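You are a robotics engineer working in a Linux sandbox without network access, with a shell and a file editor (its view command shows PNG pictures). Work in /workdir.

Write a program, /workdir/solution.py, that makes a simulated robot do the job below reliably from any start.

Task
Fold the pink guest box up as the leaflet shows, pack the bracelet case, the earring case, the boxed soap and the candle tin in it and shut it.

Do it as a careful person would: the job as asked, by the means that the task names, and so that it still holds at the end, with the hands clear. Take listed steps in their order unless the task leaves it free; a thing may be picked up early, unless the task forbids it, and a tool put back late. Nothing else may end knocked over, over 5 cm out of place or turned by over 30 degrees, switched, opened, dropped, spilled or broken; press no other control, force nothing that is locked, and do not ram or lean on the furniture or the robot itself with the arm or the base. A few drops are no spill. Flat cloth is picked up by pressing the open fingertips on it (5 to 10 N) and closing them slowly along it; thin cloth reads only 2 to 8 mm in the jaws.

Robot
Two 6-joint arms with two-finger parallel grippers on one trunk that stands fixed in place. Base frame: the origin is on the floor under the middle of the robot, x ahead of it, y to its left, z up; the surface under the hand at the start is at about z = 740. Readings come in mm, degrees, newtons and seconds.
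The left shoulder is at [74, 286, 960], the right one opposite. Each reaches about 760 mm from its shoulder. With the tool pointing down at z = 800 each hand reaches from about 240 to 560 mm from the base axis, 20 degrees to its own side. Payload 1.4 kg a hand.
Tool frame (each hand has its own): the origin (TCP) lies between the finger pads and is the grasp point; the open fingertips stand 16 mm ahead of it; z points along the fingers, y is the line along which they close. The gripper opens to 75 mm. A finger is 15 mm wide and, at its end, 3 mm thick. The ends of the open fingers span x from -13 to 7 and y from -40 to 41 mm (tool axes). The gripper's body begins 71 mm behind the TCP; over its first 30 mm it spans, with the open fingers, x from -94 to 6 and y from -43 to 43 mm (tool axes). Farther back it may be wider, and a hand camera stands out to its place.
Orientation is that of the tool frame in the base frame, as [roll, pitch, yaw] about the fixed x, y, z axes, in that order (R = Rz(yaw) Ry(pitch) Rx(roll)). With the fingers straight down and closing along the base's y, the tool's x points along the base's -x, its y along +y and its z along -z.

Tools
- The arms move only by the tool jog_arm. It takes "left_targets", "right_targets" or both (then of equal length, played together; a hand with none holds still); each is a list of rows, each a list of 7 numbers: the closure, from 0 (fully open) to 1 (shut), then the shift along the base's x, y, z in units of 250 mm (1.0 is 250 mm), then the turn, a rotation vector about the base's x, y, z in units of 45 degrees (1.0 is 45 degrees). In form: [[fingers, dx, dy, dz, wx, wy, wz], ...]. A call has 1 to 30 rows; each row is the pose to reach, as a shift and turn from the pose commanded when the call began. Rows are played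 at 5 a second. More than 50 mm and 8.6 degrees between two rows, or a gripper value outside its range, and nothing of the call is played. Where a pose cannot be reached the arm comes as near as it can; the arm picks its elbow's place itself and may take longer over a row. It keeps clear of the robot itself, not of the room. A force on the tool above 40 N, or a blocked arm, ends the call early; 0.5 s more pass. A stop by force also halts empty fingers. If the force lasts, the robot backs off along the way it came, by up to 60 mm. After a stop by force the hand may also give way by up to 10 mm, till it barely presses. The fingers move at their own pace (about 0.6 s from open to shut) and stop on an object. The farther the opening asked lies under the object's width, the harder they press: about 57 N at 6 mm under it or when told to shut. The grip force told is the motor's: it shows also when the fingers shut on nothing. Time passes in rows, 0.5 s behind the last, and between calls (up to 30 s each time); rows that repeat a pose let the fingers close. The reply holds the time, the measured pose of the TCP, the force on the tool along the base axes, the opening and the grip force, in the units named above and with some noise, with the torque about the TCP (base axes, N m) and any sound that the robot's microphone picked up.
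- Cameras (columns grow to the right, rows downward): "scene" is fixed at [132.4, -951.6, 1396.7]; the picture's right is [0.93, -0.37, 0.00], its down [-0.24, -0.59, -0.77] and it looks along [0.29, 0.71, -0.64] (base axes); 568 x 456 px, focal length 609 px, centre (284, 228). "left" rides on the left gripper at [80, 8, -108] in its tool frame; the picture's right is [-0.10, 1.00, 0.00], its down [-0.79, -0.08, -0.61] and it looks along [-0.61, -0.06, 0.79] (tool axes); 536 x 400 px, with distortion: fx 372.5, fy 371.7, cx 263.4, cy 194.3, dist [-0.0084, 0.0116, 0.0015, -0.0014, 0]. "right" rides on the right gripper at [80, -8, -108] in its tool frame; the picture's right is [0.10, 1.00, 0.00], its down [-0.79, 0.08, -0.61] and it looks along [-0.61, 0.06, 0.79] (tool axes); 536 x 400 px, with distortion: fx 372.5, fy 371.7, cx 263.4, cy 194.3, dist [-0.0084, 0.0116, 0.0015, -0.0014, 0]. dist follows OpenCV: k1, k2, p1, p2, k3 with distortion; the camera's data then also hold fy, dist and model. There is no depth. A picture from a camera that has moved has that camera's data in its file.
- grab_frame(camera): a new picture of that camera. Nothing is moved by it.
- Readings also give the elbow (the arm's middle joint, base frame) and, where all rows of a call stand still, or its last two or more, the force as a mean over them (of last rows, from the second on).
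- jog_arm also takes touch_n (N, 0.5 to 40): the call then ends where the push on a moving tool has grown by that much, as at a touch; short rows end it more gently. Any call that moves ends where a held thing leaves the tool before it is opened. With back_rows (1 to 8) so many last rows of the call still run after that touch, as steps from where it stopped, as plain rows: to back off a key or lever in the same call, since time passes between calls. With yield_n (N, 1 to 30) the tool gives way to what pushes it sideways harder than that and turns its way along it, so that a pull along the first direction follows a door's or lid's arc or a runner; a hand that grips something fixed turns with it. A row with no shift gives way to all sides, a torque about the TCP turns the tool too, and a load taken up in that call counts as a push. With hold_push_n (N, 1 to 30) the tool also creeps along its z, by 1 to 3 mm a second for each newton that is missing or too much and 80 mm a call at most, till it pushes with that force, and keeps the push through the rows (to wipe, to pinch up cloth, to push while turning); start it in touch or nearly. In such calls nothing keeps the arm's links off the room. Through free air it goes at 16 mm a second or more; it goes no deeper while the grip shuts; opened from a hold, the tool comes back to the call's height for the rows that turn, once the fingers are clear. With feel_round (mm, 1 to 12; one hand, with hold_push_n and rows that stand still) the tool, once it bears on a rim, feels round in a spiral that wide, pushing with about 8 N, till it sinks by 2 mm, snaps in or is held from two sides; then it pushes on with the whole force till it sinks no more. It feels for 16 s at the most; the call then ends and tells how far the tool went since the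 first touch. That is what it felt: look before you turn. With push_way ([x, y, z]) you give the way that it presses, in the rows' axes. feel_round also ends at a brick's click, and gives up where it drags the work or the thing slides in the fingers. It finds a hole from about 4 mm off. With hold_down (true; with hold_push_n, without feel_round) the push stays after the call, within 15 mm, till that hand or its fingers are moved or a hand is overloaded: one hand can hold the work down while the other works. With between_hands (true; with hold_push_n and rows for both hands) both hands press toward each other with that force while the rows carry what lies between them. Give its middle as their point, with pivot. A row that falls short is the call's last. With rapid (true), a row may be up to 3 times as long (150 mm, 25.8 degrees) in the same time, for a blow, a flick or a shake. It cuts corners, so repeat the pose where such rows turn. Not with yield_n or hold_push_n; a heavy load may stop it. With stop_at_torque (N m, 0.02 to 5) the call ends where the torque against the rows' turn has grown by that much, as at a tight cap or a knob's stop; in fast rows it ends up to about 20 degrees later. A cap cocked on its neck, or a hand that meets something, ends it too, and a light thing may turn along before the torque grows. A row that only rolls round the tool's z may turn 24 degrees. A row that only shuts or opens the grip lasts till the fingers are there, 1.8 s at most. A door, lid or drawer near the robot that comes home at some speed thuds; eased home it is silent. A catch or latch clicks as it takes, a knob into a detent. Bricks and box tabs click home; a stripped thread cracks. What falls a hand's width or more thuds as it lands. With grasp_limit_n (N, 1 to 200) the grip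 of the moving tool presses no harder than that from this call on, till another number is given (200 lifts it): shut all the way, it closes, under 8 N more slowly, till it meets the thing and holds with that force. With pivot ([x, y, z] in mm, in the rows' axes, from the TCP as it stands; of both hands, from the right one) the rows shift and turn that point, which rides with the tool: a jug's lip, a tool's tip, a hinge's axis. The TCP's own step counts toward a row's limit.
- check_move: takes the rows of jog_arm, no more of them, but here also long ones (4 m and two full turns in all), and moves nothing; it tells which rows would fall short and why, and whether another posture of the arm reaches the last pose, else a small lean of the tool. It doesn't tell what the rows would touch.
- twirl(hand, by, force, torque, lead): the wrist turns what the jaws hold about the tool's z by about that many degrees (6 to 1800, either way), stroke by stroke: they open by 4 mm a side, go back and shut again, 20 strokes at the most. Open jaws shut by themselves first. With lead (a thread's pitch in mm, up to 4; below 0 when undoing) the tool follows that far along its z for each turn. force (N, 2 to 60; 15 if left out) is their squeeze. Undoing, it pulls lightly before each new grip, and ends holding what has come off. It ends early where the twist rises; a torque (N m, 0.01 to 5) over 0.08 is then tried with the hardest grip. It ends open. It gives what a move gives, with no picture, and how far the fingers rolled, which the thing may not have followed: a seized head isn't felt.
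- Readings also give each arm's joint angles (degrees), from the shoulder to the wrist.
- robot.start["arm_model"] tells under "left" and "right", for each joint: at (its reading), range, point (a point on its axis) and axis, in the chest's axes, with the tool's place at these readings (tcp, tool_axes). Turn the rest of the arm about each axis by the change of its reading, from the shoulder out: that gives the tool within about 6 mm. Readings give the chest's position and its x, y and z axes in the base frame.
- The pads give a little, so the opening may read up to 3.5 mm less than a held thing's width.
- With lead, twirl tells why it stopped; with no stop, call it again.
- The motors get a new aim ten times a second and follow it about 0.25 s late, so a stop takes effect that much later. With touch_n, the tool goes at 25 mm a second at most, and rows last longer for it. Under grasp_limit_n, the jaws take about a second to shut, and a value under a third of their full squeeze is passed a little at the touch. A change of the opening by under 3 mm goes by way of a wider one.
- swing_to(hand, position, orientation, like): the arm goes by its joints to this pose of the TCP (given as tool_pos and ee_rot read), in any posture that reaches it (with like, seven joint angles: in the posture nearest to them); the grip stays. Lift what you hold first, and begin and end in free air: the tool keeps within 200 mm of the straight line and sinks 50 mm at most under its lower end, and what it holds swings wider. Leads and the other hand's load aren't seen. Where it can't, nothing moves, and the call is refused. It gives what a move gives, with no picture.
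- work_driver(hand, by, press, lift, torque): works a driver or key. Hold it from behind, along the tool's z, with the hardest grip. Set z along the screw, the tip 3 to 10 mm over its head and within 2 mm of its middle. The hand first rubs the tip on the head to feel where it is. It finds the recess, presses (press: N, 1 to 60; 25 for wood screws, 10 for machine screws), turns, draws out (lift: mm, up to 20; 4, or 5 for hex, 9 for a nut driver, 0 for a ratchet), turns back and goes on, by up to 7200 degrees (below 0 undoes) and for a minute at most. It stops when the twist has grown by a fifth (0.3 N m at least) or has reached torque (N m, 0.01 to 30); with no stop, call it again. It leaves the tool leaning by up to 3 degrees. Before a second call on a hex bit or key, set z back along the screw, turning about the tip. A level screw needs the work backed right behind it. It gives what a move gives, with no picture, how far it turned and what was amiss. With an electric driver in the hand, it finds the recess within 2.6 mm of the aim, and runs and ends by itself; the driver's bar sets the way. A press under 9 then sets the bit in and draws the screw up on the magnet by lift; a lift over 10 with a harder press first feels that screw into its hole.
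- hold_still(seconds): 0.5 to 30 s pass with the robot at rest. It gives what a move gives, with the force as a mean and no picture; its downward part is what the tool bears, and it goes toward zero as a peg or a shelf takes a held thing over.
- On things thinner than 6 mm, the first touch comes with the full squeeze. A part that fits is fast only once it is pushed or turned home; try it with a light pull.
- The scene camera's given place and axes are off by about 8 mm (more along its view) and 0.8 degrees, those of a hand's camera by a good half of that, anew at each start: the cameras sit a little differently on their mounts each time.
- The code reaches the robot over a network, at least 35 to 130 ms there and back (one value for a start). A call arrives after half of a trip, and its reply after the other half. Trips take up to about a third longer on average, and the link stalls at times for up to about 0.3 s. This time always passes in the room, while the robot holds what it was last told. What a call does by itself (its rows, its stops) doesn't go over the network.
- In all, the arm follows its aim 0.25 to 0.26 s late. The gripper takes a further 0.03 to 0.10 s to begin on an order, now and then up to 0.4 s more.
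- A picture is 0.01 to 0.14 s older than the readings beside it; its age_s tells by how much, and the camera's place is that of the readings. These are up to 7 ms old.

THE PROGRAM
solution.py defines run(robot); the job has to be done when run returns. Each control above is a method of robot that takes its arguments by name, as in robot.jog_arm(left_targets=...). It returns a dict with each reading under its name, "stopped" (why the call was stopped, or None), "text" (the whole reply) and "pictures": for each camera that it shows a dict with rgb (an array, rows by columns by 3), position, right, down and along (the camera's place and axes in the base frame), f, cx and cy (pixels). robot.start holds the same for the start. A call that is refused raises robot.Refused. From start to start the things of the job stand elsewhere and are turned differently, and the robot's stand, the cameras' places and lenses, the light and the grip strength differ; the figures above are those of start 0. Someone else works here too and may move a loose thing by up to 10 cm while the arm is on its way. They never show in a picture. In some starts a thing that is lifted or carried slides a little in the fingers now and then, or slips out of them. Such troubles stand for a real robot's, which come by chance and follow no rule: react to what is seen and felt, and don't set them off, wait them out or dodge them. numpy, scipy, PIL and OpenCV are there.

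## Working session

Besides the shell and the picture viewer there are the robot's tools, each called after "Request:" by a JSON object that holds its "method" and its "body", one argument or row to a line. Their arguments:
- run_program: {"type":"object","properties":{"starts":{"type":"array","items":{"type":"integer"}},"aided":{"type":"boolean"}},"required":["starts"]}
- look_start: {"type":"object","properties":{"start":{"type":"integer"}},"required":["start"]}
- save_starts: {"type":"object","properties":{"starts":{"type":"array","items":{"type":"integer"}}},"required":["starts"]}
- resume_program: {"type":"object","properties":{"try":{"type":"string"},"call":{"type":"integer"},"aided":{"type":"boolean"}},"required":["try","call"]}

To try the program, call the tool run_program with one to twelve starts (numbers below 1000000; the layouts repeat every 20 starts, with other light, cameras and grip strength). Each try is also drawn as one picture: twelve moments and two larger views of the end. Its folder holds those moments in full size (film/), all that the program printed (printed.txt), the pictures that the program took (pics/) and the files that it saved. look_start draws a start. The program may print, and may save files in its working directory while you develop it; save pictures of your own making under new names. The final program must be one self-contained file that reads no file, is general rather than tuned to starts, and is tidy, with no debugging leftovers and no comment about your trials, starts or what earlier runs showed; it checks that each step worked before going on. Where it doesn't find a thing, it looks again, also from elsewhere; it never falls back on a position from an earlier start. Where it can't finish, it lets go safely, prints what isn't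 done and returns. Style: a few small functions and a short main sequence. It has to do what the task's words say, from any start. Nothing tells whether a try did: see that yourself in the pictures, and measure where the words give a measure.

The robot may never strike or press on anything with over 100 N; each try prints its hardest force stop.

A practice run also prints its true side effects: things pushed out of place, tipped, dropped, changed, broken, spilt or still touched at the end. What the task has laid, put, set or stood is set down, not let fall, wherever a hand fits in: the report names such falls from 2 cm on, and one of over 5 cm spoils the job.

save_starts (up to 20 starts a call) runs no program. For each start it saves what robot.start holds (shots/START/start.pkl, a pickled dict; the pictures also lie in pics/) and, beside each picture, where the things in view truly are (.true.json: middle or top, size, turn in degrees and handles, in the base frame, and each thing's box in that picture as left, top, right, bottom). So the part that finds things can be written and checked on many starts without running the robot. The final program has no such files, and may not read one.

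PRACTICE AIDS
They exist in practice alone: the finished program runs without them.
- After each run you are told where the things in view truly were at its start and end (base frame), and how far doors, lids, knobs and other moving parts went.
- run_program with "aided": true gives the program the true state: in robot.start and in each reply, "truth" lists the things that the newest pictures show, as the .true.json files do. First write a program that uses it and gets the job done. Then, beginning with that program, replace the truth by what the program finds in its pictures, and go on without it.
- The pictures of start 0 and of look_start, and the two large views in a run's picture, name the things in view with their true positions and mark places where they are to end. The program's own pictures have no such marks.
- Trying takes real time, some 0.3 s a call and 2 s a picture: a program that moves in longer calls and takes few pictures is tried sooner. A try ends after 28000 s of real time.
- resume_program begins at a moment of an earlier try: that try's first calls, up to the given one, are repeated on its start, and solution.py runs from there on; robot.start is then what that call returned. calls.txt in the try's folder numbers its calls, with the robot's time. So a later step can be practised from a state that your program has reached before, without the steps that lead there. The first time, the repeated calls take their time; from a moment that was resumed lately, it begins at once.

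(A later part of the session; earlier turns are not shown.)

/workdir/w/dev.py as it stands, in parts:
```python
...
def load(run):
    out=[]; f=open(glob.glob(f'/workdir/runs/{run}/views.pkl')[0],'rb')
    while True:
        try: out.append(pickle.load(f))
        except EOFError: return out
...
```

Request:
{"method": "run_program", "body": {
  "starts": [100,111,102,119,108,110,105,115],
  "aided": true
}}

```text
start 100: the program ran to its end; ended at 43 s after 41 calls; force stops 0; side effects: none; picture: runs/046_start100/film.png
truly, at the start (base frame, mm): pink guest box middle [433.0, -181.0, 750.0], turned 179.0 degrees; bracelet case middle [338.0, 202.0, 760.0], turned -40.0 degrees; pink guest box inside top [433.0, -183.0, 752.0], turned 179.0 degrees; earring case middle [384.0, 73.0, 762.0], turned 19.0 degrees; boxed soap middle [470.0, 200.0, 760.0], turned 52.0 degrees; candle tin middle [433.0, -608.0, 762.0], turned 136.0 degrees; pink guest box right back ear middle [318.0, -297.0, 750.0], turned to 0.0 degrees (shut 90.0, open 0.0); pink guest box right side middle [320.0, -179.0, 750.0], turned to 0.0 degrees (shut 90.0, open 0.0); pink guest box right front ear middle [322.0, -62.0, 750.0], turned to -0.0 degrees (shut 90.0, open 0.0); pink guest box back wall middle [431.0, -299.0, 750.0], turned to -0.0 degrees (shut 90.0, open 0.0); packing board middle [433.0, -203.0, 744.0], turned -91.0 degrees; pink guest box right lid wing middle [326.0, -414.0, 750.0], turned to 0.0 degrees (shut 90.0, open 0.0); pink guest box inner wall middle [436.0, -3.0, 750.0], turned to 0.0 degrees (shut 90.0, open 0.0); pink guest box wall top middle [435.0, -33.0, 750.0], turned to -0.0 degrees (shut 90.0, open 0.0); pink guest box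 lid middle [429.0, -412.0, 750.0], turned to 0.0 degrees (shut 90.0, open 0.0); pink guest box front wall middle [435.0, -63.0, 750.0], turned to -0.0 degrees (shut 90.0, open 0.0)
truly, at the end (base frame, mm): pink guest box middle [433.0, -181.0, 750.0], turned 179.0 degrees; bracelet case middle [338.0, 202.0, 760.0], turned -40.0 degrees; pink guest box inside top [433.0, -183.0, 752.0], turned 179.0 degrees; earring case middle [384.0, 73.0, 762.0], turned 19.0 degrees; boxed soap middle [470.0, 200.0, 760.0], turned 52.0 degrees; candle tin middle [433.0, -608.0, 762.0], turned 136.0 degrees; pink guest box right lid wing middle [326.0, -414.0, 750.0], turned to 0.0 degrees (shut 90.0, open 0.0); pink guest box lid middle [429.0, -412.0, 750.0], turned to 0.0 degrees (shut 90.0, open 0.0); pink guest box inner wall middle [436.0, -3.0, 750.0], turned to 0.0 degrees (shut 90.0, open 0.0); pink guest box wall top middle [435.0, -33.0, 750.0], turned to -0.0 degrees (shut 90.0, open 0.0); pink guest box back wall middle [431.0, -299.0, 750.0], turned to -0.0 degrees (shut 90.0, open 0.0); pink guest box right back ear middle [318.0, -297.0, 750.0], turned to 0.0 degrees (shut 90.0, open 0.0); pink guest box lid flap middle [427.0, -521.0, 750.0], turned to 0.0 degrees (shut 90.0, open 0.0); pink guest box front wall middle [435.0, -63.0, 750.0], turned to -0.0 degrees (shut 90.0, open 0.0); pink guest box left front ear middle [548.0, -65.0, 750.0], turned to -0.0 degrees (shut 90.0, open 0.0); pink guest box left lid wing middle [532.0, -417.0, 750.0], turned to 0.0 degrees (shut 90.0, open 0.0)
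truly, parts that move: pink guest box right back ear turns from 90 (shut) to 0 (open) degrees: 0 at the start, 0 to 0 on the way, 0 at the end; pink guest box right side turns from 90 (shut) to 0 (open) degrees: 0 at the start, 0 to 0 on the way, 0 at the end; pink guest box right front ear turns from 90 (shut) to 0 (open) degrees: -0 at the start, -0 to -0 on the way, -0 at the end; pink guest box back wall turns from 90 (shut) to 0 (open) degrees: -0 at the start, -0 to -0 on the way, -0 at the end; pink guest box right lid wing turns from 90 (shut) to 0 (open) degrees: 0 at the start, 0 to 0 on the way, 0 at the end; pink guest box inner wall turns from 90 (shut) to 0 (open) degrees: 0 at the start, 0 to 0 on the way, 0 at the end; pink guest box wall top turns from 90 (shut) to 0 (open) degrees: -0 at the start, -0 to -0 on the way, -0 at the end; pink guest box lid turns from 90 (shut) to 0 (open) degrees: 0 at the start, 0 to 0 on the way, 0 at the end

start 111: the program ran to its end; ended at 240 s after 151 calls; force stops 0; side effects: none; picture: runs/046_start111/film.png
truly, at the start (base frame, mm): pink guest box middle [290.0, -166.0, 750.0], turned -179.0 degrees; bracelet case middle [212.0, 256.0, 759.0], turned 176.0 degrees; pink guest box inside top [290.0, -167.0, 752.0], turned -179.0 degrees; earring case middle [313.0, 124.0, 762.0], turned 136.0 degrees; boxed soap middle [327.0, 256.0, 760.0], turned 94.0 degrees; candle tin middle [317.0, -610.0, 762.0], turned 144.0 degrees; pink guest box inner wall middle [287.0, 12.0, 750.0], turned to 0.0 degrees (shut 90.0, open 0.0); pink guest box wall top middle [287.0, -18.0, 750.0], turned to 0.0 degrees (shut 90.0, open 0.0); pink guest box front wall middle [288.0, -47.0,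 750.0], turned to -0.0 degrees (shut 90.0, open 0.0); pink guest box back wall middle [293.0, -284.0, 750.0], turned to -0.0 degrees (shut 90.0, open 0.0); pink guest box right front ear middle [175.0, -50.0, 750.0], turned to -0.0 degrees (shut 90.0, open 0.0); pink guest box left front ear middle [401.0, -46.0, 750.0], turned to -0.0 degrees (shut 90.0, open 0.0); packing board middle [291.0, -187.0, 744.0], turned -89.0 degrees; pink guest box left back ear middle [406.0, -281.0, 750.0], turned to 0.0 degrees (shut 90.0, open 0.0); pink guest box left side middle [404.0, -163.0, 750.0], turned to -0.0 degrees (shut 90.0, open 0.0); pink guest box lid middle [295.0, -397.0, 750.0], turned to 0.0 degrees (shut 90.0, open 0.0)
truly, at the end (base frame, mm): pink guest box middle [290.0, -166.0, 750.0], turned -179.0 degrees; bracelet case middle [212.0, 256.0, 759.0], turned 176.0 degrees; pink guest box inside top [290.0, -167.0, 752.0], turned -179.0 degrees; earring case middle [313.0, 124.0, 762.0], turned 136.0 degrees; boxed soap middle [327.0, 256.0, 760.0], turned 94.0 degrees; candle tin middle [317.0, -610.0, 762.0], turned 144.0 degrees; pink guest box lid flap middle [297.0, -505.0, 750.0], turned to 0.0 degrees (shut 90.0, open 0.0); pink guest box inner wall middle [287.0, 12.0, 750.0], turned to 0.0 degrees (shut 90.0, open 0.0); pink polishing cloth middle [541.0, -684.0, 779.0]; pink guest box wall top middle [287.0, -18.0, 750.0], turned to 0.0 degrees (shut 90.0, open 0.0); pink guest box front wall middle [288.0, -47.0, 750.0], turned to -0.0 degrees (shut 90.0, open 0.0); pink guest box lid middle [295.0, -397.0, 750.0], turned to 0.0 degrees (shut 90.0, open 0.0); pink guest box right lid wing middle [192.0, -402.0, 750.0], turned to 0.0 degrees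 (shut 90.0, open 0.0); pink guest box left lid wing middle [398.0, -398.0, 750.0], turned to 0.0 degrees (shut 90.0, open 0.0); pink guest box right front ear middle [175.0, -50.0, 750.0], turned to -0.0 degrees (shut 90.0, open 0.0); pink guest box left front ear middle [401.0, -46.0, 750.0], turned to -0.0 degrees (shut 90.0, open 0.0)
truly, parts that move: pink guest box inner wall turns from 90 (shut) to 0 (open) degrees: 0 at the start, 0 to 0 on the way, 0 at the end; pink guest box wall top turns from 90 (shut) to 0 (open) degrees: 0 at the start, 0 to 0 on the way, 0 at the end; pink guest box front wall turns from 90 (shut) to 0 (open) degrees: -0 at the start, -0 to -0 on the way, -0 at the end; pink guest box back wall turns from 90 (shut) to 0 (open) degrees: -0 at the start, -0 to -0 on the way, -0 at the end; pink guest box right front ear turns from 90 (shut) to 0 (open) degrees: -0 at the start, -0 to -0 on the way, -0 at the end; pink guest box left front ear turns from 90 (shut) to 0 (open) degrees: -0 at the start, -0 to -0 on the way, -0 at the end; pink guest box left back ear turns from 90 (shut) to 0 (open) degrees: 0 at the start, 0 to 0 on the way, 0 at the end; pink guest box left side turns from 90 (shut) to 0 (open) degrees: -0 at the start, -0 to -0 on the way, -0 at the end

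start 102: the program ran to its end; ended at 1132 s after 514 calls; force stops 0; side effects: none; picture: runs/046_start102/film.png
truly, at the start (base frame, mm): pink guest box middle [458.0, 10.0, 750.0], turned 173.0 degrees; bracelet case middle [506.0, 327.0, 760.0], turned 54.0 degrees; pink guest box inside top [457.0, 8.0, 752.0], turned 173.0 degrees; earring case middle [403.0, 407.0, 759.0], turned -119.0 degrees; boxed soap middle [724.0, 216.0, 751.0], turned 88.0 degrees; candle tin middle [425.0, -510.0, 758.0], turned -76.0 degrees; pink guest box right back ear middle [330.0, -92.0, 750.0], turned to 0.0 degrees (shut 90.0, open 0.0); pink guest box right front ear middle [361.0, 141.0, 750.0], turned to -0.0 degrees (shut 90.0, open 0.0); pink guest box right lid wing middle [325.0, -210.0, 750.0], turned to 0.0 degrees (shut 90.0, open 0.0); pink guest box back wall middle [442.0, -108.0, 750.0], turned to -0.0 degrees (shut 90.0, open 0.0); pink guest box right side middle [345.0, 24.0, 750.0], turned to -0.0 degrees (shut 90.0, open 0.0); packing board middle [444.0, -47.0, 744.0], turned -90.0 degrees; pink guest box lid middle [428.0, -220.0, 750.0], turned to 0.0 degrees (shut 90.0, open 0.0); pink guest box inner wall middle [481.0, 186.0, 750.0], turned to 0.0 degrees (shut 90.0, open 0.0); pink guest box wall top middle [477.0, 157.0, 750.0], turned to 0.0 degrees (shut 90.0, open 0.0); pink guest box front wall middle [473.0, 127.0, 750.0], turned to -0.0 degrees (shut 90.0, open 0.0)
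truly, at the end (base frame, mm): pink guest box middle [387.0, 13.0, 750.0], turned 175.0 degrees; pink guest box wall top middle [396.0, 102.0, 804.0], turned to 88.8 degrees (shut 90.0, open 0.0); pink guest box front wall middle [396.0, 105.0, 777.0], turned to 89.5 degrees (shut 90.0, open 0.0); pink guest box inner wall middle [395.0, 98.0, 778.0], turned to 90.4 degrees (shut 90.0, open 0.0); pink guest box lid flap middle [395.0, 93.0, 775.0], turned to 85.6 degrees (shut 90.0, open 0.0); pink guest box back wall middle [379.0, -79.0, 777.0], turned to 87.8 degrees (shut 90.0, open 0.0); pink guest box right back ear middle [322.0, -69.0, 777.0], turned to 90.2 degrees (shut 90.0, open 0.0); pink guest box right side middle [301.0, 22.0, 777.0], turned to 89.9 degrees (shut 90.0, open 0.0); pink guest box right lid wing middle [305.0, 17.0, 779.0], turned to 89.2 degrees (shut 90.0, open 0.0); pink guest box lid middle [387.0, 6.0, 800.0], turned to 94.2 degrees (shut 90.0, open 0.0); packing board middle [444.0, -47.0, 744.0], turned -90.0 degrees; pink guest box left side middle [473.0, 5.0, 777.0], turned to 90.0 degrees (shut 90.0, open 0.0)
truly, parts that move: pink guest box right back ear turns from 90 (shut) to 0 (open) degrees: 0 at the start, -73.4 to 157.2 on the way, 90.2 at the end; pink guest box right front ear turns from 90 (shut) to 0 (open) degrees: -0 at the start, -73.4 to 138.9 on the way, 89.6 at the end; pink guest box right lid wing turns from 90 (shut) to 0 (open) degrees: 0 at the start, 0 to 160.3 on the way, 89.2 at the end; pink guest box back wall turns from 90 (shut) to 0 (open) degrees: -0 at the start, -0.3 to 90.5 on the way, 87.8 at the end; pink guest box right side turns from 90 (shut) to 0 (open) degrees: -0 at the start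, -0 to 159.6 on the way, 89.9 at the end; pink guest box lid turns from 90 (shut) to 0 (open) degrees: 0 at the start, -1 to 94.2 on the way, 94.2 at the end; pink guest box inner wall turns from 90 (shut) to 0 (open) degrees: 0 at the start, 0 to 108.9 on the way, 90.4 at the end; pink guest box wall top turns from 90 (shut) to 0 (open) degrees: 0 at the start, 0 to 97.3 on the way, 88.8 at the end

start 119: the program ran to its end; ended at 1076 s after 502 calls; force stops 0; side effects: none; picture: runs/046_start119/film.png
truly, at the start (base frame, mm): pink guest box middle [498.0, -78.0, 750.0], turned 180.0 degrees; bracelet case middle [628.0, 296.0, 760.0], turned 0.0 degrees; pink guest box inside top [498.0, -80.0, 752.0], turned 180.0 degrees; earring case middle [640.0, 125.0, 762.0], turned 93.0 degrees; boxed soap middle [393.0, 190.0, 760.0], turned 145.0 degrees; candle tin middle [511.0, -510.0, 762.0], turned -143.0 degrees; pink guest box right back ear middle [385.0, -196.0, 750.0], turned to 0.0 degrees (shut 90.0, open 0.0); pink guest box right lid wing middle [395.0, -313.0, 750.0], turned to 0.0 degrees (shut 90.0, open 0.0); pink guest box back wall middle [498.0, -197.0, 750.0], turned to -0.0 degrees (shut 90.0, open 0.0); pink guest box right side middle [385.0, -78.0, 750.0], turned to 0.0 degrees (shut 90.0, open 0.0); pink guest box lid middle [498.0, -310.0, 750.0], turned to 0.0 degrees (shut 90.0, open 0.0); packing board middle [498.0, -100.0, 744.0], turned -90.0 degrees; pink guest box lid flap middle [498.0, -418.0, 750.0], turned to 0.0 degrees (shut 90.0, open 0.0); pink guest box left back ear middle [611.0, -196.0, 750.0], turned to 0.0 degrees (shut 90.0, open 0.0); pink guest box left lid wing middle [601.0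, -313.0, 750.0], turned to 0.0 degrees (shut 90.0, open 0.0); pink guest box right front ear middle [385.0, 39.0, 750.0], turned to -0.0 degrees (shut 90.0, open 0.0)
truly, at the end (base frame, mm): pink guest box middle [343.0, 6.0, 750.0], turned -178.0 degrees; bracelet case middle [628.0, 296.0, 760.0], turned 0.0 degrees; pink guest box inside top [342.0, 5.0, 752.0], turned -178.0 degrees; earring case middle [640.0, 125.0, 762.0], turned 93.0 degrees; boxed soap middle [395.0, 302.0, 760.0], turned 0.0 degrees; candle tin middle [511.0, -510.0, 762.0], turned -143.0 degrees; pink guest box lid middle [350.0, -225.0, 752.0], turned to 0.0 degrees (shut 90.0, open 0.0); pink guest box right lid wing middle [250.0, -232.0, 730.0], turned to 1.0 degrees (shut 90.0, open 0.0); pink guest box lid flap middle [353.0, -333.0, 753.0], turned to 0.2 degrees (shut 90.0, open 0.0); pink guest box left lid wing middle [423.0, -226.0, 790.0], turned to 96.8 degrees (shut 90.0, open 0.0); pink guest box left front ear middle [390.0, 97.0, 789.0], turned to 89.6 degrees (shut 90.0, open 0.0); pink guest box wall top middle [328.0, 95.0, 802.0], turned to 88.9 degrees (shut 90.0, open 0.0); pink guest box back wall middle [346.0, -112.0, 751.0], turned to -0.0 degrees (shut 90.0, open 0.0); pink guest box right back ear middle [284.0, -84.0, 764.0], turned to 89.4 degrees (shut 90.0, open 0.0); pink guest box front wall middle [334.0, 98.0, 776.0], turned to 89.5 degrees (shut 90.0, open 0.0); pink guest box inner wall middle [334.0, 91.0, 776.0], turned to 90.3 degrees (shut 90.0, open 0.0)
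truly, parts that move: pink guest box right back ear turns from 90 (shut) to 0 (open) degrees: 0 at the start, -64 to 157 on the way, 89.4 at the end; pink guest box right lid wing turns from 90 (shut) to 0 (open) degrees: 0 at the start, 0 to 1.2 on the way, 1 at the end; pink guest box back wall turns from 90 (shut) to 0 (open) degrees: -0 at the start, -2.1 to 3.2 on the way, -0 at the end; pink guest box right side turns from 90 (shut) to 0 (open) degrees: 0 at the start, 0 to 157.7 on the way, 89.9 at the end; pink guest box lid turns from 90 (shut) to 0 (open) degrees: 0 at the start, -0.2 to 0.2 on the way, 0 at the end; pink guest box lid flap turns from 90 (shut) to 0 (open) degrees: 0 at the start, 0 to 0.2 on the way, 0.2 at the end; pink guest box left back ear turns from 90 (shut) to 0 (open) degrees: 0 at the start, -27.9 to 157.4 on the way, 89.5 at the end; pink guest box left lid wing turns from 90 (shut) to 0 (open) degrees: 0 at the start, 0 to 166.4 on the way, 96.8 at the end

start 108: the program ran to its end; ended at 634 s after 298 calls; force stops 1, the hardest at 40 N; side effects: none; picture: runs/046_start108/film.png
truly, at the start (base frame, mm): pink guest box middle [346.0, -79.0, 750.0], turned -179.0 degrees; bracelet case middle [330.0, 309.0, 760.0], turned -144.0 degrees; pink guest box inside top [346.0, -80.0, 752.0], turned -179.0 degrees; earring case middle [218.0, 163.0, 762.0], turned 115.0 degrees; boxed soap middle [444.0, 347.0, 759.0], turned 48.0 degrees; candle tin middle [503.0, -434.0, 762.0], turned -2.0 degrees; pink guest box right side middle [233.0, -80.0, 750.0], turned to -0.0 degrees (shut 90.0, open 0.0); pink guest box inner wall middle [344.0, 99.0, 750.0], turned to 0.0 degrees (shut 90.0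, open 0.0); packing board middle [347.0, -100.0, 744.0], turned -89.0 degrees; pink guest box wall top middle [344.0, 70.0, 750.0], turned to 0.0 degrees (shut 90.0, open 0.0); pink guest box right front ear middle [232.0, 37.0, 750.0], turned to -0.0 degrees (shut 90.0, open 0.0); pink guest box front wall middle [345.0, 40.0, 750.0], turned to -0.0 degrees (shut 90.0, open 0.0); pink guest box right back ear middle [235.0, -198.0, 750.0], turned to 0.0 degrees (shut 90.0, open 0.0); pink guest box back wall middle [348.0, -197.0, 750.0], turned to -0.0 degrees (shut 90.0, open 0.0); pink guest box left side middle [459.0, -77.0, 750.0], turned to -0.0 degrees (shut 90.0, open 0.0); pink guest box left front ear middle [458.0, 41.0, 750.0], turned to -0.0 degrees (shut 90.0, open 0.0)
truly, at the end (base frame, mm): pink guest box middle [374.0, -224.0, 750.0], turned 176.0 degrees; bracelet case middle [329.0, 308.0, 760.0], turned -144.0 degrees; pink guest box inside top [374.0, -225.0, 752.0], turned 176.0 degrees; earring case middle [218.0, 162.0, 762.0], turned 115.0 degrees; boxed soap middle [444.0, 348.0, 759.0], turned 48.0 degrees; candle tin middle [508.0, -513.0, 762.0], turned 19.0 degrees; pink guest box wall top middle [384.0, -100.0, 796.0], turned to 31.3 degrees (shut 90.0, open 0.0); pink guest box inner wall middle [382.0, -119.0, 816.0], turned to 55.4 degrees (shut 90.0, open 0.0); pink guest box front wall middle [382.0, -116.0, 772.0], turned to 52.0 degrees (shut 90.0, open 0.0); packing board middle [346.0, -101.0, 744.0], turned -89.0 degrees; pink guest box right front ear middle [323.0, -129.0, 778.0], turned to 85.7 degrees (shut 90.0, open 0.0); pink guest box left front ear middle [439.0, -138.0, 778.0], turned to 85.5 degrees (shut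 90.0, open 0.0); pink guest box right back ear middle [310.0, -308.0, 778.0], turned to 88.9 degrees (shut 90.0, open 0.0); pink guest box back wall middle [365.0, -342.0, 751.0], turned to 0.9 degrees (shut 90.0, open 0.0); pink guest box lid middle [357.0, -454.0, 751.0], turned to -1.0 degrees (shut 90.0, open 0.0); pink guest box left back ear middle [426.0, -317.0, 778.0], turned to 89.1 degrees (shut 90.0, open 0.0)
truly, parts that move: pink guest box right side turns from 90 (shut) to 0 (open) degrees: -0 at the start, -0 to 158.5 on the way, 87.9 at the end; pink guest box inner wall turns from 90 (shut) to 0 (open) degrees: 0 at the start, 0 to 100.1 on the way, 55.4 at the end; pink guest box wall top turns from 90 (shut) to 0 (open) degrees: 0 at the start, 0 to 63.5 on the way, 31.3 at the end; pink guest box right front ear turns from 90 (shut) to 0 (open) degrees: -0 at the start, -70 to 138.9 on the way, 85.7 at the end; pink guest box front wall turns from 90 (shut) to 0 (open) degrees: -0 at the start, -0.3 to 91.2 on the way, 52 at the end; pink guest box right back ear turns from 90 (shut) to 0 (open) degrees: 0 at the start, -70 to 157 on the way, 88.9 at the end; pink guest box back wall turns from 90 (shut) to 0 (open) degrees: -0 at the start, -2.1 to 16.1 on the way, 0.9 at the end; pink guest box left side turns from 90 (shut) to 0 (open) degrees: -0 at the start, -0 to 154.6 on the way, 89 at the end

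start 110: the program ran to its end; ended at 1418 s after 643 calls; force stops 2, the hardest at 40 N; side effects: none; picture: runs/046_start110/film.png
truly, at the start (base frame, mm): pink guest box middle [439.0, 9.0, 750.0], turned 178.0 degrees; bracelet case middle [631.0, 344.0, 756.0], turned -82.0 degrees; pink guest box inside top [439.0, 7.0, 752.0], turned 178.0 degrees; earring case middle [352.0, 257.0, 762.0], turned -106.0 degrees; boxed soap middle [487.0, 256.0, 760.0], turned -25.0 degrees; candle tin middle [487.0, -396.0, 762.0], turned -177.0 degrees; pink guest box right front ear middle [330.0, 129.0, 750.0], turned to -0.0 degrees (shut 90.0, open 0.0); pink guest box right side middle [326.0, 12.0, 750.0], turned to -0.0 degrees (shut 90.0, open 0.0); pink guest box wall top middle [443.0, 157.0, 750.0], turned to -0.0 degrees (shut 90.0, open 0.0); pink guest box front wall middle [443.0, 127.0, 750.0], turned to -0.0 degrees (shut 90.0, open 0.0); pink guest box inner wall middle [444.0, 186.0, 750.0], turned to 0.0 degrees (shut 90.0, open 0.0); pink guest box right back ear middle [323.0, -106.0, 750.0], turned to 0.0 degrees (shut 90.0, open 0.0); pink guest box back wall middle [436.0, -109.0, 750.0], turned to -0.0 degrees (shut 90.0, open 0.0); packing board middle [439.0, -13.0, 744.0], turned -92.0 degrees; pink guest box right lid wing middle [330.0, -223.0, 750.0], turned to 0.0 degrees (shut 90.0, open 0.0); pink guest box left front ear middle [556.0, 123.0, 750.0], turned to -0.0 degrees (shut 90.0, open 0.0)
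truly, at the end (base frame, mm): pink guest box middle [387.0, 2.0, 750.0], turned -169.0 degrees; bracelet case middle [381.0, 6.0, 763.0], turned -169.0 degrees; pink guest box inside top [387.0, 0.0, 752.0], turned -169.0 degrees; earring case middle [352.0, -50.0, 765.0], turned 102.0 degrees; boxed soap middle [370.0, 51.0, 763.0], turned 11.0 degrees; candle tin middle [422.0, -50.0, 765.0], turned -78.0 degrees; pink guest box right lid wing middle [351.0, -245.0, 771.0], turned to 90.0 degrees (shut 90.0, open 0.0); pink guest box lid middle [431.0, -225.0, 751.0], turned to -0.6 degrees (shut 90.0, open 0.0); pink guest box right back ear middle [347.0, -96.0, 777.0], turned to 89.9 degrees (shut 90.0, open 0.0); pink guest box wall top middle [370.0, 88.0, 804.0], turned to 89.4 degrees (shut 90.0, open 0.0); pink guest box front wall middle [369.0, 92.0, 777.0], turned to 89.5 degrees (shut 90.0, open 0.0); pink guest box lid flap middle [452.0, -330.0, 758.0], turned to 19.5 degrees (shut 90.0, open 0.0); pink guest box back wall middle [409.0, -114.0, 751.0], turned to 0.5 degrees (shut 90.0, open 0.0); pink guest box inner wall middle [370.0, 85.0, 777.0], turned to 89.9 degrees (shut 90.0, open 0.0); pink guest box left lid wing middle [510.0, -213.0, 771.0], turned to 97.3 degrees (shut 90.0, open 0.0); pink guest box left back ear middle [460.0, -74.0, 777.0], turned to 89.8 degrees (shut 90.0, open 0.0)
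truly, parts that move: pink guest box right front ear turns from 90 (shut) to 0 (open) degrees: -0 at the start, -72.5 to 139.3 on the way, 89.6 at the end; pink guest box right side turns from 90 (shut) to 0 (open) degrees: -0 at the start, -0 to 159.3 on the way, 89.2 at the end; pink guest box wall top turns from 90 (shut) to 0 (open) degrees: -0 at the start, -0 to 97.5 on the way, 89.4 at the end; pink guest box front wall turns from 90 (shut) to 0 (open) degrees: -0 at the start, -0.6 to 90.6 on the way, 89.5 at the end; pink guest box inner wall turns from 90 (shut) to 0 (open) degrees: 0 at the start, 0 to 109.4 on the way, 89.9 at the end; pink guest box right back ear turns from 90 (shut) to 0 (open) degrees: 0 at the start, -72.5 to 157.4 on the way, 89.9 at the end; pink guest box back wall turns from 90 (shut) to 0 (open) degrees: -0 at the start, -0.1 to 29.4 on the way, 0.5 at the end; pink guest box right lid wing turns from 90 (shut) to 0 (open) degrees: 0 at the start, 0 to 162.9 on the way, 90 at the end

start 105: the program ran to its end; ended at 878 s after 412 calls; force stops 3, the hardest at 42 N; side effects: none; picture: runs/046_start105/film.png
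truly, at the start (base frame, mm): pink guest box middle [435.0, -194.0, 750.0], turned -179.0 degrees; bracelet case middle [436.0, 218.0, 760.0], turned 148.0 degrees; pink guest box inside top [435.0, -196.0, 752.0], turned -179.0 degrees; earring case middle [313.0, 141.0, 762.0], turned -89.0 degrees; boxed soap middle [581.0, 169.0, 760.0], turned -108.0 degrees; candle tin middle [406.0, -672.0, 759.0], turned 70.0 degrees; pink guest box right back ear middle [323.0, -313.0, 750.0], turned to 0.0 degrees (shut 90.0, open 0.0); pink guest box right side middle [321.0, -195.0, 750.0], turned to -0.0 degrees (shut 90.0, open 0.0); pink guest box inner wall middle [433.0, -16.0, 750.0], turned to 0.0 degrees (shut 90.0, open 0.0); pink guest box right front ear middle [321.0, -77.0, 750.0], turned to -0.0 degrees (shut 90.0, open 0.0); pink guest box wall top middle [433.0, -46.0, 750.0], turned to 0.0 degrees (shut 90.0, open 0.0); pink guest box back wall middle [436.0, -312.0, 750.0], turned to -0.0 degrees (shut 90.0, open 0.0); packing board middle [435.0, -216.0, 744.0], turned -89.0 degrees; pink guest box front wall middle [434.0, -76.0, 750.0], turned to -0.0 degrees (shut 90.0, open 0.0); pink guest box right lid wing middle [334.0, -430.0, 750.0], turned to 0.0 degrees (shut 90.0, open 0.0); pink guest box lid middle [437.0, -425.0, 750.0], turned to 0.0 degrees (shut 90.0, open 0.0)
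truly, at the end (base frame, mm): pink guest box middle [340.0, -138.0, 750.0], turned 177.0 degrees; bracelet case middle [436.0, 218.0, 760.0], turned 148.0 degrees; pink guest box inside top [340.0, -140.0, 752.0], turned 177.0 degrees; earring case middle [312.0, 141.0, 762.0], turned -89.0 degrees; boxed soap middle [581.0, 169.0, 760.0], turned -108.0 degrees; candle tin middle [406.0, -673.0, 758.0], turned 70.0 degrees; pink guest box lid middle [330.0, -369.0, 750.0], turned to 0.0 degrees (shut 90.0, open 0.0); pink guest box right front ear middle [277.0, -43.0, 785.0], turned to 81.6 degrees (shut 90.0, open 0.0); pink guest box right side middle [245.0, -134.0, 776.0], turned to 71.3 degrees (shut 90.0, open 0.0); pink guest box right lid wing middle [227.0, -368.0, 750.0], turned to -0.0 degrees (shut 90.0, open 0.0); pink guest box back wall middle [335.0, -256.0, 750.0], turned to -0.0 degrees (shut 90.0, open 0.0); pink guest box right back ear middle [269.0, -223.0, 785.0], turned to 89.8 degrees (shut 90.0, open 0.0); pink guest box lid flap middle [325.0, -477.0, 750.0], turned to 0.0 degrees (shut 90.0, open 0.0); pink guest box left lid wing middle [432.0, -377.0, 751.0], turned to 0.1 degrees (shut 90.0, open 0.0); pink guest box left back ear middle [404.0, -230.0, 785.0], turned to 89.4 degrees (shut 90.0, open 0.0); pink guest box inner wall middle [345.0, -19.0, 763.0], turned to 111.9 degrees (shut 90.0, open 0.0)
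truly, parts that move: pink guest box right back ear turns from 90 (shut) to 0 (open) degrees: 0 at the start, -63.6 to 157 on the way, 89.8 at the end; pink guest box right side turns from 90 (shut) to 0 (open) degrees: -0 at the start, -0 to 157.5 on the way, 71.3 at the end; pink guest box inner wall turns from 90 (shut) to 0 (open) degrees: 0 at the start, -0.2 to 115.5 on the way, 111.9 at the end; pink guest box right front ear turns from 90 (shut) to 0 (open) degrees: -0 at the start, -66.9 to 138.5 on the way, 81.6 at the end; pink guest box wall top turns from 90 (shut) to 0 (open) degrees: 0 at the start, 0 to 74.2 on the way, 64.5 at the end; pink guest box back wall turns from 90 (shut) to 0 (open) degrees: -0 at the start, -0.4 to 4.5 on the way, -0 at the end; pink guest box front wall turns from 90 (shut) to 0 (open) degrees: -0 at the start, -0.2 to 91.2 on the way, 9.2 at the end; pink guest box right lid wing turns from 90 (shut) to 0 (open) degrees: 0 at the start, 0 to 0 on the way, -0 at the end

start 115: the program ran to its end; ended at 75 s after 60 calls; force stops 0; side effects: none; picture: runs/046_start115/film.png
truly, at the start (base frame, mm): pink guest box middle [493.0, 45.0, 750.0], turned 179.0 degrees; bracelet case middle [540.0, 465.0, 760.0], turned 106.0 degrees; pink guest box inside top [493.0, 43.0, 752.0], turned 179.0 degrees; earring case middle [379.0, 353.0, 762.0], turned -33.0 degrees; boxed soap middle [681.0, 280.0, 756.0], turned -60.0 degrees; candle tin middle [617.0, -389.0, 762.0], turned 11.0 degrees; pink guest box right front ear middle [383.0, 165.0, 750.0], turned to -0.0 degrees (shut 90.0, open 0.0); pink guest box right back ear middle [378.0, -70.0, 750.0], turned to 0.0 degrees (shut 90.0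, open 0.0); pink guest box right side middle [380.0, 48.0, 750.0], turned to -0.0 degrees (shut 90.0, open 0.0); pink guest box inner wall middle [497.0, 223.0, 750.0], turned to 0.0 degrees (shut 90.0, open 0.0); pink guest box wall top middle [496.0, 193.0, 750.0], turned to 0.0 degrees (shut 90.0, open 0.0); pink guest box front wall middle [496.0, 163.0, 750.0], turned to -0.0 degrees (shut 90.0, open 0.0); pink guest box right lid wing middle [385.0, -187.0, 750.0], turned to 0.0 degrees (shut 90.0, open 0.0); pink guest box back wall middle [491.0, -73.0, 750.0], turned to -0.0 degrees (shut 90.0, open 0.0); packing board middle [493.0, 23.0, 744.0], turned -91.0 degrees; pink guest box lid middle [488.0, -186.0, 750.0], turned to 0.0 degrees (shut 90.0, open 0.0)
truly, at the end (base frame, mm): pink guest box middle [493.0, 45.0, 750.0], turned 179.0 degrees; bracelet case middle [540.0, 465.0, 760.0], turned 106.0 degrees; pink guest box inside top [493.0, 43.0, 752.0], turned 179.0 degrees; earring case middle [379.0, 353.0, 762.0], turned -33.0 degrees; candle tin middle [617.0, -389.0, 762.0], turned 11.0 degrees; pink guest box lid middle [488.0, -186.0, 750.0], turned to 0.0 degrees (shut 90.0, open 0.0); pink guest box left lid wing middle [591.0, -192.0, 750.0], turned to 0.0 degrees (shut 90.0, open 0.0); pink guest box lid flap middle [486.0, -294.0, 750.0], turned to 0.0 degrees (shut 90.0, open 0.0); pink guest box back wall middle [491.0, -73.0, 750.0], turned to -0.0 degrees (shut 90.0, open 0.0); pink guest box right lid wing middle [385.0, -187.0, 750.0], turned to 0.0 degrees (shut 90.0, open 0.0); pink guest box left back ear middle [604.0, -75.0, 750.0], turned to 0.0 degrees (shut 90.0, open 0.0); pink guest box front wall middle [496.0, 163.0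, 750.0], turned to -0.0 degrees (shut 90.0, open 0.0); pink guest box right back ear middle [378.0, -70.0, 750.0], turned to 0.0 degrees (shut 90.0, open 0.0); packing board middle [493.0, 23.0, 744.0], turned -91.0 degrees; pink guest box left side middle [606.0, 43.0, 750.0], turned to -0.0 degrees (shut 90.0, open 0.0); pink guest box right side middle [380.0, 48.0, 750.0], turned to -0.0 degrees (shut 90.0, open 0.0)
truly, parts that move: pink guest box right front ear turns from 90 (shut) to 0 (open) degrees: -0 at the start, -0 to -0 on the way, -0 at the end; pink guest box right back ear turns from 90 (shut) to 0 (open) degrees: 0 at the start, 0 to 0 on the way, 0 at the end; pink guest box right side turns from 90 (shut) to 0 (open) degrees: -0 at the start, -0 to -0 on the way, -0 at the end; pink guest box inner wall turns from 90 (shut) to 0 (open) degrees: 0 at the start, 0 to 0 on the way, 0 at the end; pink guest box wall top turns from 90 (shut) to 0 (open) degrees: 0 at the start, 0 to 0 on the way, 0 at the end; pink guest box front wall turns from 90 (shut) to 0 (open) degrees: -0 at the start, -0 to -0 on the way, -0 at the end; pink guest box right lid wing turns from 90 (shut) to 0 (open) degrees: 0 at the start, 0 to 0 on the way, 0 at the end; pink guest box back wall turns from 90 (shut) to 0 (open) degrees: -0 at the start, -0 to -0 on the way, -0 at the end
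```

```bash
cd /workdir; for s in 100 111 115; do echo "#### $s"; grep -v offset runs/046_start$s/log.txt | cut -c1-200 | tail -n 22; cat runs/046_start$s/printed.txt | tail -5; done
```

```text
#### 100
blank 2.2205798760775863 [ 436. -152.    0.] 0.0
TRUE base [ 433. -181.  752.] -1.0
   ! 18 ['left hand out of reach, approached as far as the arm can: row 7 (row 7: joint 4 at its end (1 is at the shoulder); short by 8.0 mm and 3.0 degrees)']
RETRY HeldUp('the left arm could not swing') ['attempt', 'get_ready', 'calibrate', 'fly', 'swing']
19 retry [0. 0.] -0   
   ! 24 ['left hand out of reach, approached as far as the arm can: row 2 (row 2: joint 4 at its end (1 is at the shoulder); short by 10.0 mm and 1.0 degrees)']
RETRY HeldUp('the left arm could not swing') ['attempt', 'get_ready', 'find_blank', 'fly', 'swing']
25 retry [0. 0.] -0   
   ! 30 ['left hand out of reach, approached as far as the arm can: row 2 (row 2: joint 4 at its end (1 is at the shoulder); short by 21.0 mm and 2.0 degrees)']
RETRY HeldUp('the left arm could not swing') ['attempt', 'get_ready', 'find_blank', 'fly', 'swing']
31 retry [0. 0.] -0   
   ! 36 ['left hand out of reach, approached as far as the arm can: row 1 (row 1: joint 4 at its end (1 is at the shoulder); short by 9.0 mm and 1.0 degrees)']
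FAILED finding the blank HeldUp('the left arm could not swing') ['attempt', 'get_ready', 'find_blank', 'fly', 'swing']
37 end [0. 0.] -0   
KEPT failed 37 38.0 cpu 4
#### 111
blank 1.3831124626393838 [ 300. -152.    0.] -2.0
TRUE base [ 290. -166.  752.] 1.1
left 12 [35.06 12.67  1.25 -0.54 -1.06 -3.28 -0.08 -0.13  0.25  5.15 -1.   -1.21  1.55  0.96 -3.22  0.01 -0.31  0.01  0.    0.05  0.06  0.33  0.61  0.  ] [0.5 1.5 1.2 1.  0.4 0.8 0.8 1.1 0.7 0.4 1.1 1
   camera [-0.6  0.7 -0.8  0.   0.2  0. ] 130 84 0.42
right 12 [17.63 13.48  0.27  0.03 -1.11 -2.95 -0.04  0.86 -0.61  1.95  0.26  2.1  -4.68  0.28  0.98  0.21 -0.13  0.05  0.    0.01 -0.    0.59  0.63  0.  ] [0.6 0.3 0.5 0.4 0.2 1.6 1.1 0.5 0.9 0.5 0.5 
KEPT get_ready 59 73.5 cpu 17
    confirm candle t [  19. -445.   10.] 0.73 0.64 err [ 0.8 -0.6  0.4] 0 tilt 1/0
    confirm boxed so [ 45. 420.   6.] 0.65 0.66 err [ 0.2 -1.1 -2.1] 0 tilt 15/16
    confirm earring  [ 29. 289.  10.] 0.58 0.62 err [ 0.1 -0.5 -0.4] 0 tilt 1/0
room right -13.0
RETRY NoRoom('the hands have no room') ['attempt', 'find_items', 'confirm', 'look', 'choose']
87 retry [0. 0.] -0   
room right -13.0
RETRY NoRoom('the hands have no room') ['attempt', 'find_items', 'confirm', 'look', 'choose']
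107 retry [0. 0.] -0   
room right -13.0
RETRY NoRoom('the hands have no room') ['attempt', 'find_items', 'confirm', 'look', 'choose']
127 retry [0. 0.] -0   
room right -13.0
FAILED finding the items NoRoom('the hands have no room') ['attempt', 'find_items', 'confirm', 'look', 'choose']
147 end [0. 0.] -0   
KEPT failed 147 226.9 cpu 92
#### 115
blank 2.4878169365731693 [468.  32.   0.] -2.0
TRUE base [493.  45. 752.] -1.2
left 12 [-23.11 -12.88   2.9   -0.07  -1.32  -1.04   0.09  -0.72   0.04  -0.33   0.83   3.8    1.8    4.08  -2.38  -0.27  -0.03  -0.16   0.     0.09   0.04   0.38   0.7    0.  ] [0.6 1.7 1.3 0.8 0.8 0
   ! 37 ['right hand out of reach, approached as far as the arm can: row 9 (row 9: joint 4 at its end (1 is at the shoulder); short by 8.0 mm and 2.0 degrees)']
RETRY HeldUp('the right arm could not swing') ['attempt', 'get_ready', 'calibrate', 'fly', 'swing']
38 retry [0. 0.] 0   
   ! 43 ['right hand out of reach, approached as far as the arm can: row 9 (row 9: joint 4 at its end (1 is at the shoulder); short by 6.0 mm and 8.0 degrees)']
RETRY HeldUp('the right arm could not swing') ['attempt', 'get_ready', 'find_blank', 'fly', 'swing']
44 retry [0. 0.] 0   
   ! 49 ['right hand out of reach, approached as far as the arm can: row 4 (row 4: joint 4 at its end (1 is at the shoulder); short by 5.0 mm and 4.0 degrees)']
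RETRY HeldUp('the right arm could not swing') ['attempt', 'get_ready', 'find_blank', 'fly', 'swing']
50 retry [0. 0.] 0   
   ! 55 ['right hand out of reach, approached as far as the arm can: row 2 (row 2: joint 4 at its end (1 is at the shoulder); short by 4.0 mm and 3.0 degrees)']
FAILED finding the blank HeldUp('the right arm could not swing') ['attempt', 'get_ready', 'find_blank', 'fly', 'swing']
56 end [0. 0.] 0   
KEPT failed 56 70.0 cpu 10
```

```bash
cd /workdir; sed -n 14,26p runs/046_start100/calls.txt | cut -c1-300; python3 - <<'E'
import sys; sys.path.insert(0,'w')
from dev import *
for run in ('046_start100','046_start115'):
    E=load(run)
    for e in E[-6:]: print(e['call'],e['arm'],e['tag'],e['q'],e['hand'][0])
    n,m,b,items,tb,arms=pickle.load(open(f'runs/{run}/state_failed.pkl','rb'))
    for a in arms: print(a['name'],a['q'],a['errors'])
E
ls runs/046_start100/pics | tail -3
```

```text
14 15.0 s jog_arm
15 15.0 s grab_frame
16 17.1 s jog_arm
17 17.1 s grab_frame
18 19.6 s jog_arm
19 21.5 s jog_arm
20 22.3 s swing_to
21 24.1 s jog_arm
22 24.9 s swing_to
23 25.9 s jog_arm
24 27.6 s jog_arm
25 28.4 s swing_to
26 30.0 s jog_arm
5 left find [23.4  7.6 96.1 76.  90.2  8.6] [300.6 188.5 213.4]
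6 right find [23.1  7.  96.  76.1 89.7  8.1] [ 300.2 -190.2  215.3]
11 left cal [ 34.1  29.8  81.3  45.   70.4 105.2] [-13.9  86.2 195.5]
13 left cal [ 28.5  19.1  99.6  34.9  66.8 105.7] [-26.  158.2 196.6]
15 left cal [ 42.3  31.7  89.6  39.7  86.5 113.8] [-42.  100.4 124.4]
17 left cal [42.4 37.9 88.5 21.1 83.  85.5] [-18.8  58.1 110.8]
left [26.  63.5 28.7 88.6 86.9 16.2] [-9.9 20.5 -0.1 -0.1  0.   1.  -0.  -0.3 -0.6 -1.9  1.8 -3.9 -5.4  3.   1.8  0.2  0.1  0.   0.   0.   0.   0.4  0.7  0. ]
right [-15.6  24.6  93.   62.   90.  -15.6] [0.  0.  0.  0.  0.  0.  0.  0.  0.  0.  0.  0.  0.  0.  0.  0.  0.  0.  0.  0.  0.  0.4 0.7 0. ]
25 left cal [ 31.3  31.8  89.3  47.9  97.3 -21.3] [-67.3  78.1 102.1]
27 left cal [ 21.1  67.6  30.5  67.1  55.  -46.5] [ 45.9 -12.8  93.1]
29 left cal [  0.6  33.2  81.8  58.9  58.9 -90.9] [ -2.3 197.3 129.2]
31 left cal [ 28.2  24.5 107.5  30.  110.  -67.6] [-32.1 154.9 106.8]
33 left cal [ 39.9  32.4  87.1  30.1  94.6 -42.2] [-20.8 -31.  127.9]
36 right cal [ 22.4  -6.1 141.7  11.1  73.2 106. ] [-120.6 -121.5  142.8]
left [ 0.8 26.7 90.2 63.1 89.2 -2.9] [-23.1 -12.9   2.9  -0.1  -1.3  -1.    0.1  -0.7   0.   -0.3   0.8   3.8   1.8   4.1  -2.4  -0.3  -0.   -0.2   0.    0.1   0.    0.4   0.7   0. ]
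right [13.  63.8 28.6 87.7 87.7  0.2] [-18.7 -13.9  -0.9   0.   -0.5  -2.9  -0.   -0.4   0.3  -0.6   2.1  -0.3  -0.4  -0.9  -0.3  -0.   -0.    0.    0.    0.    0.    0.4   0.7   0. ]
016_left.png
019_left.json
019_left.png
```

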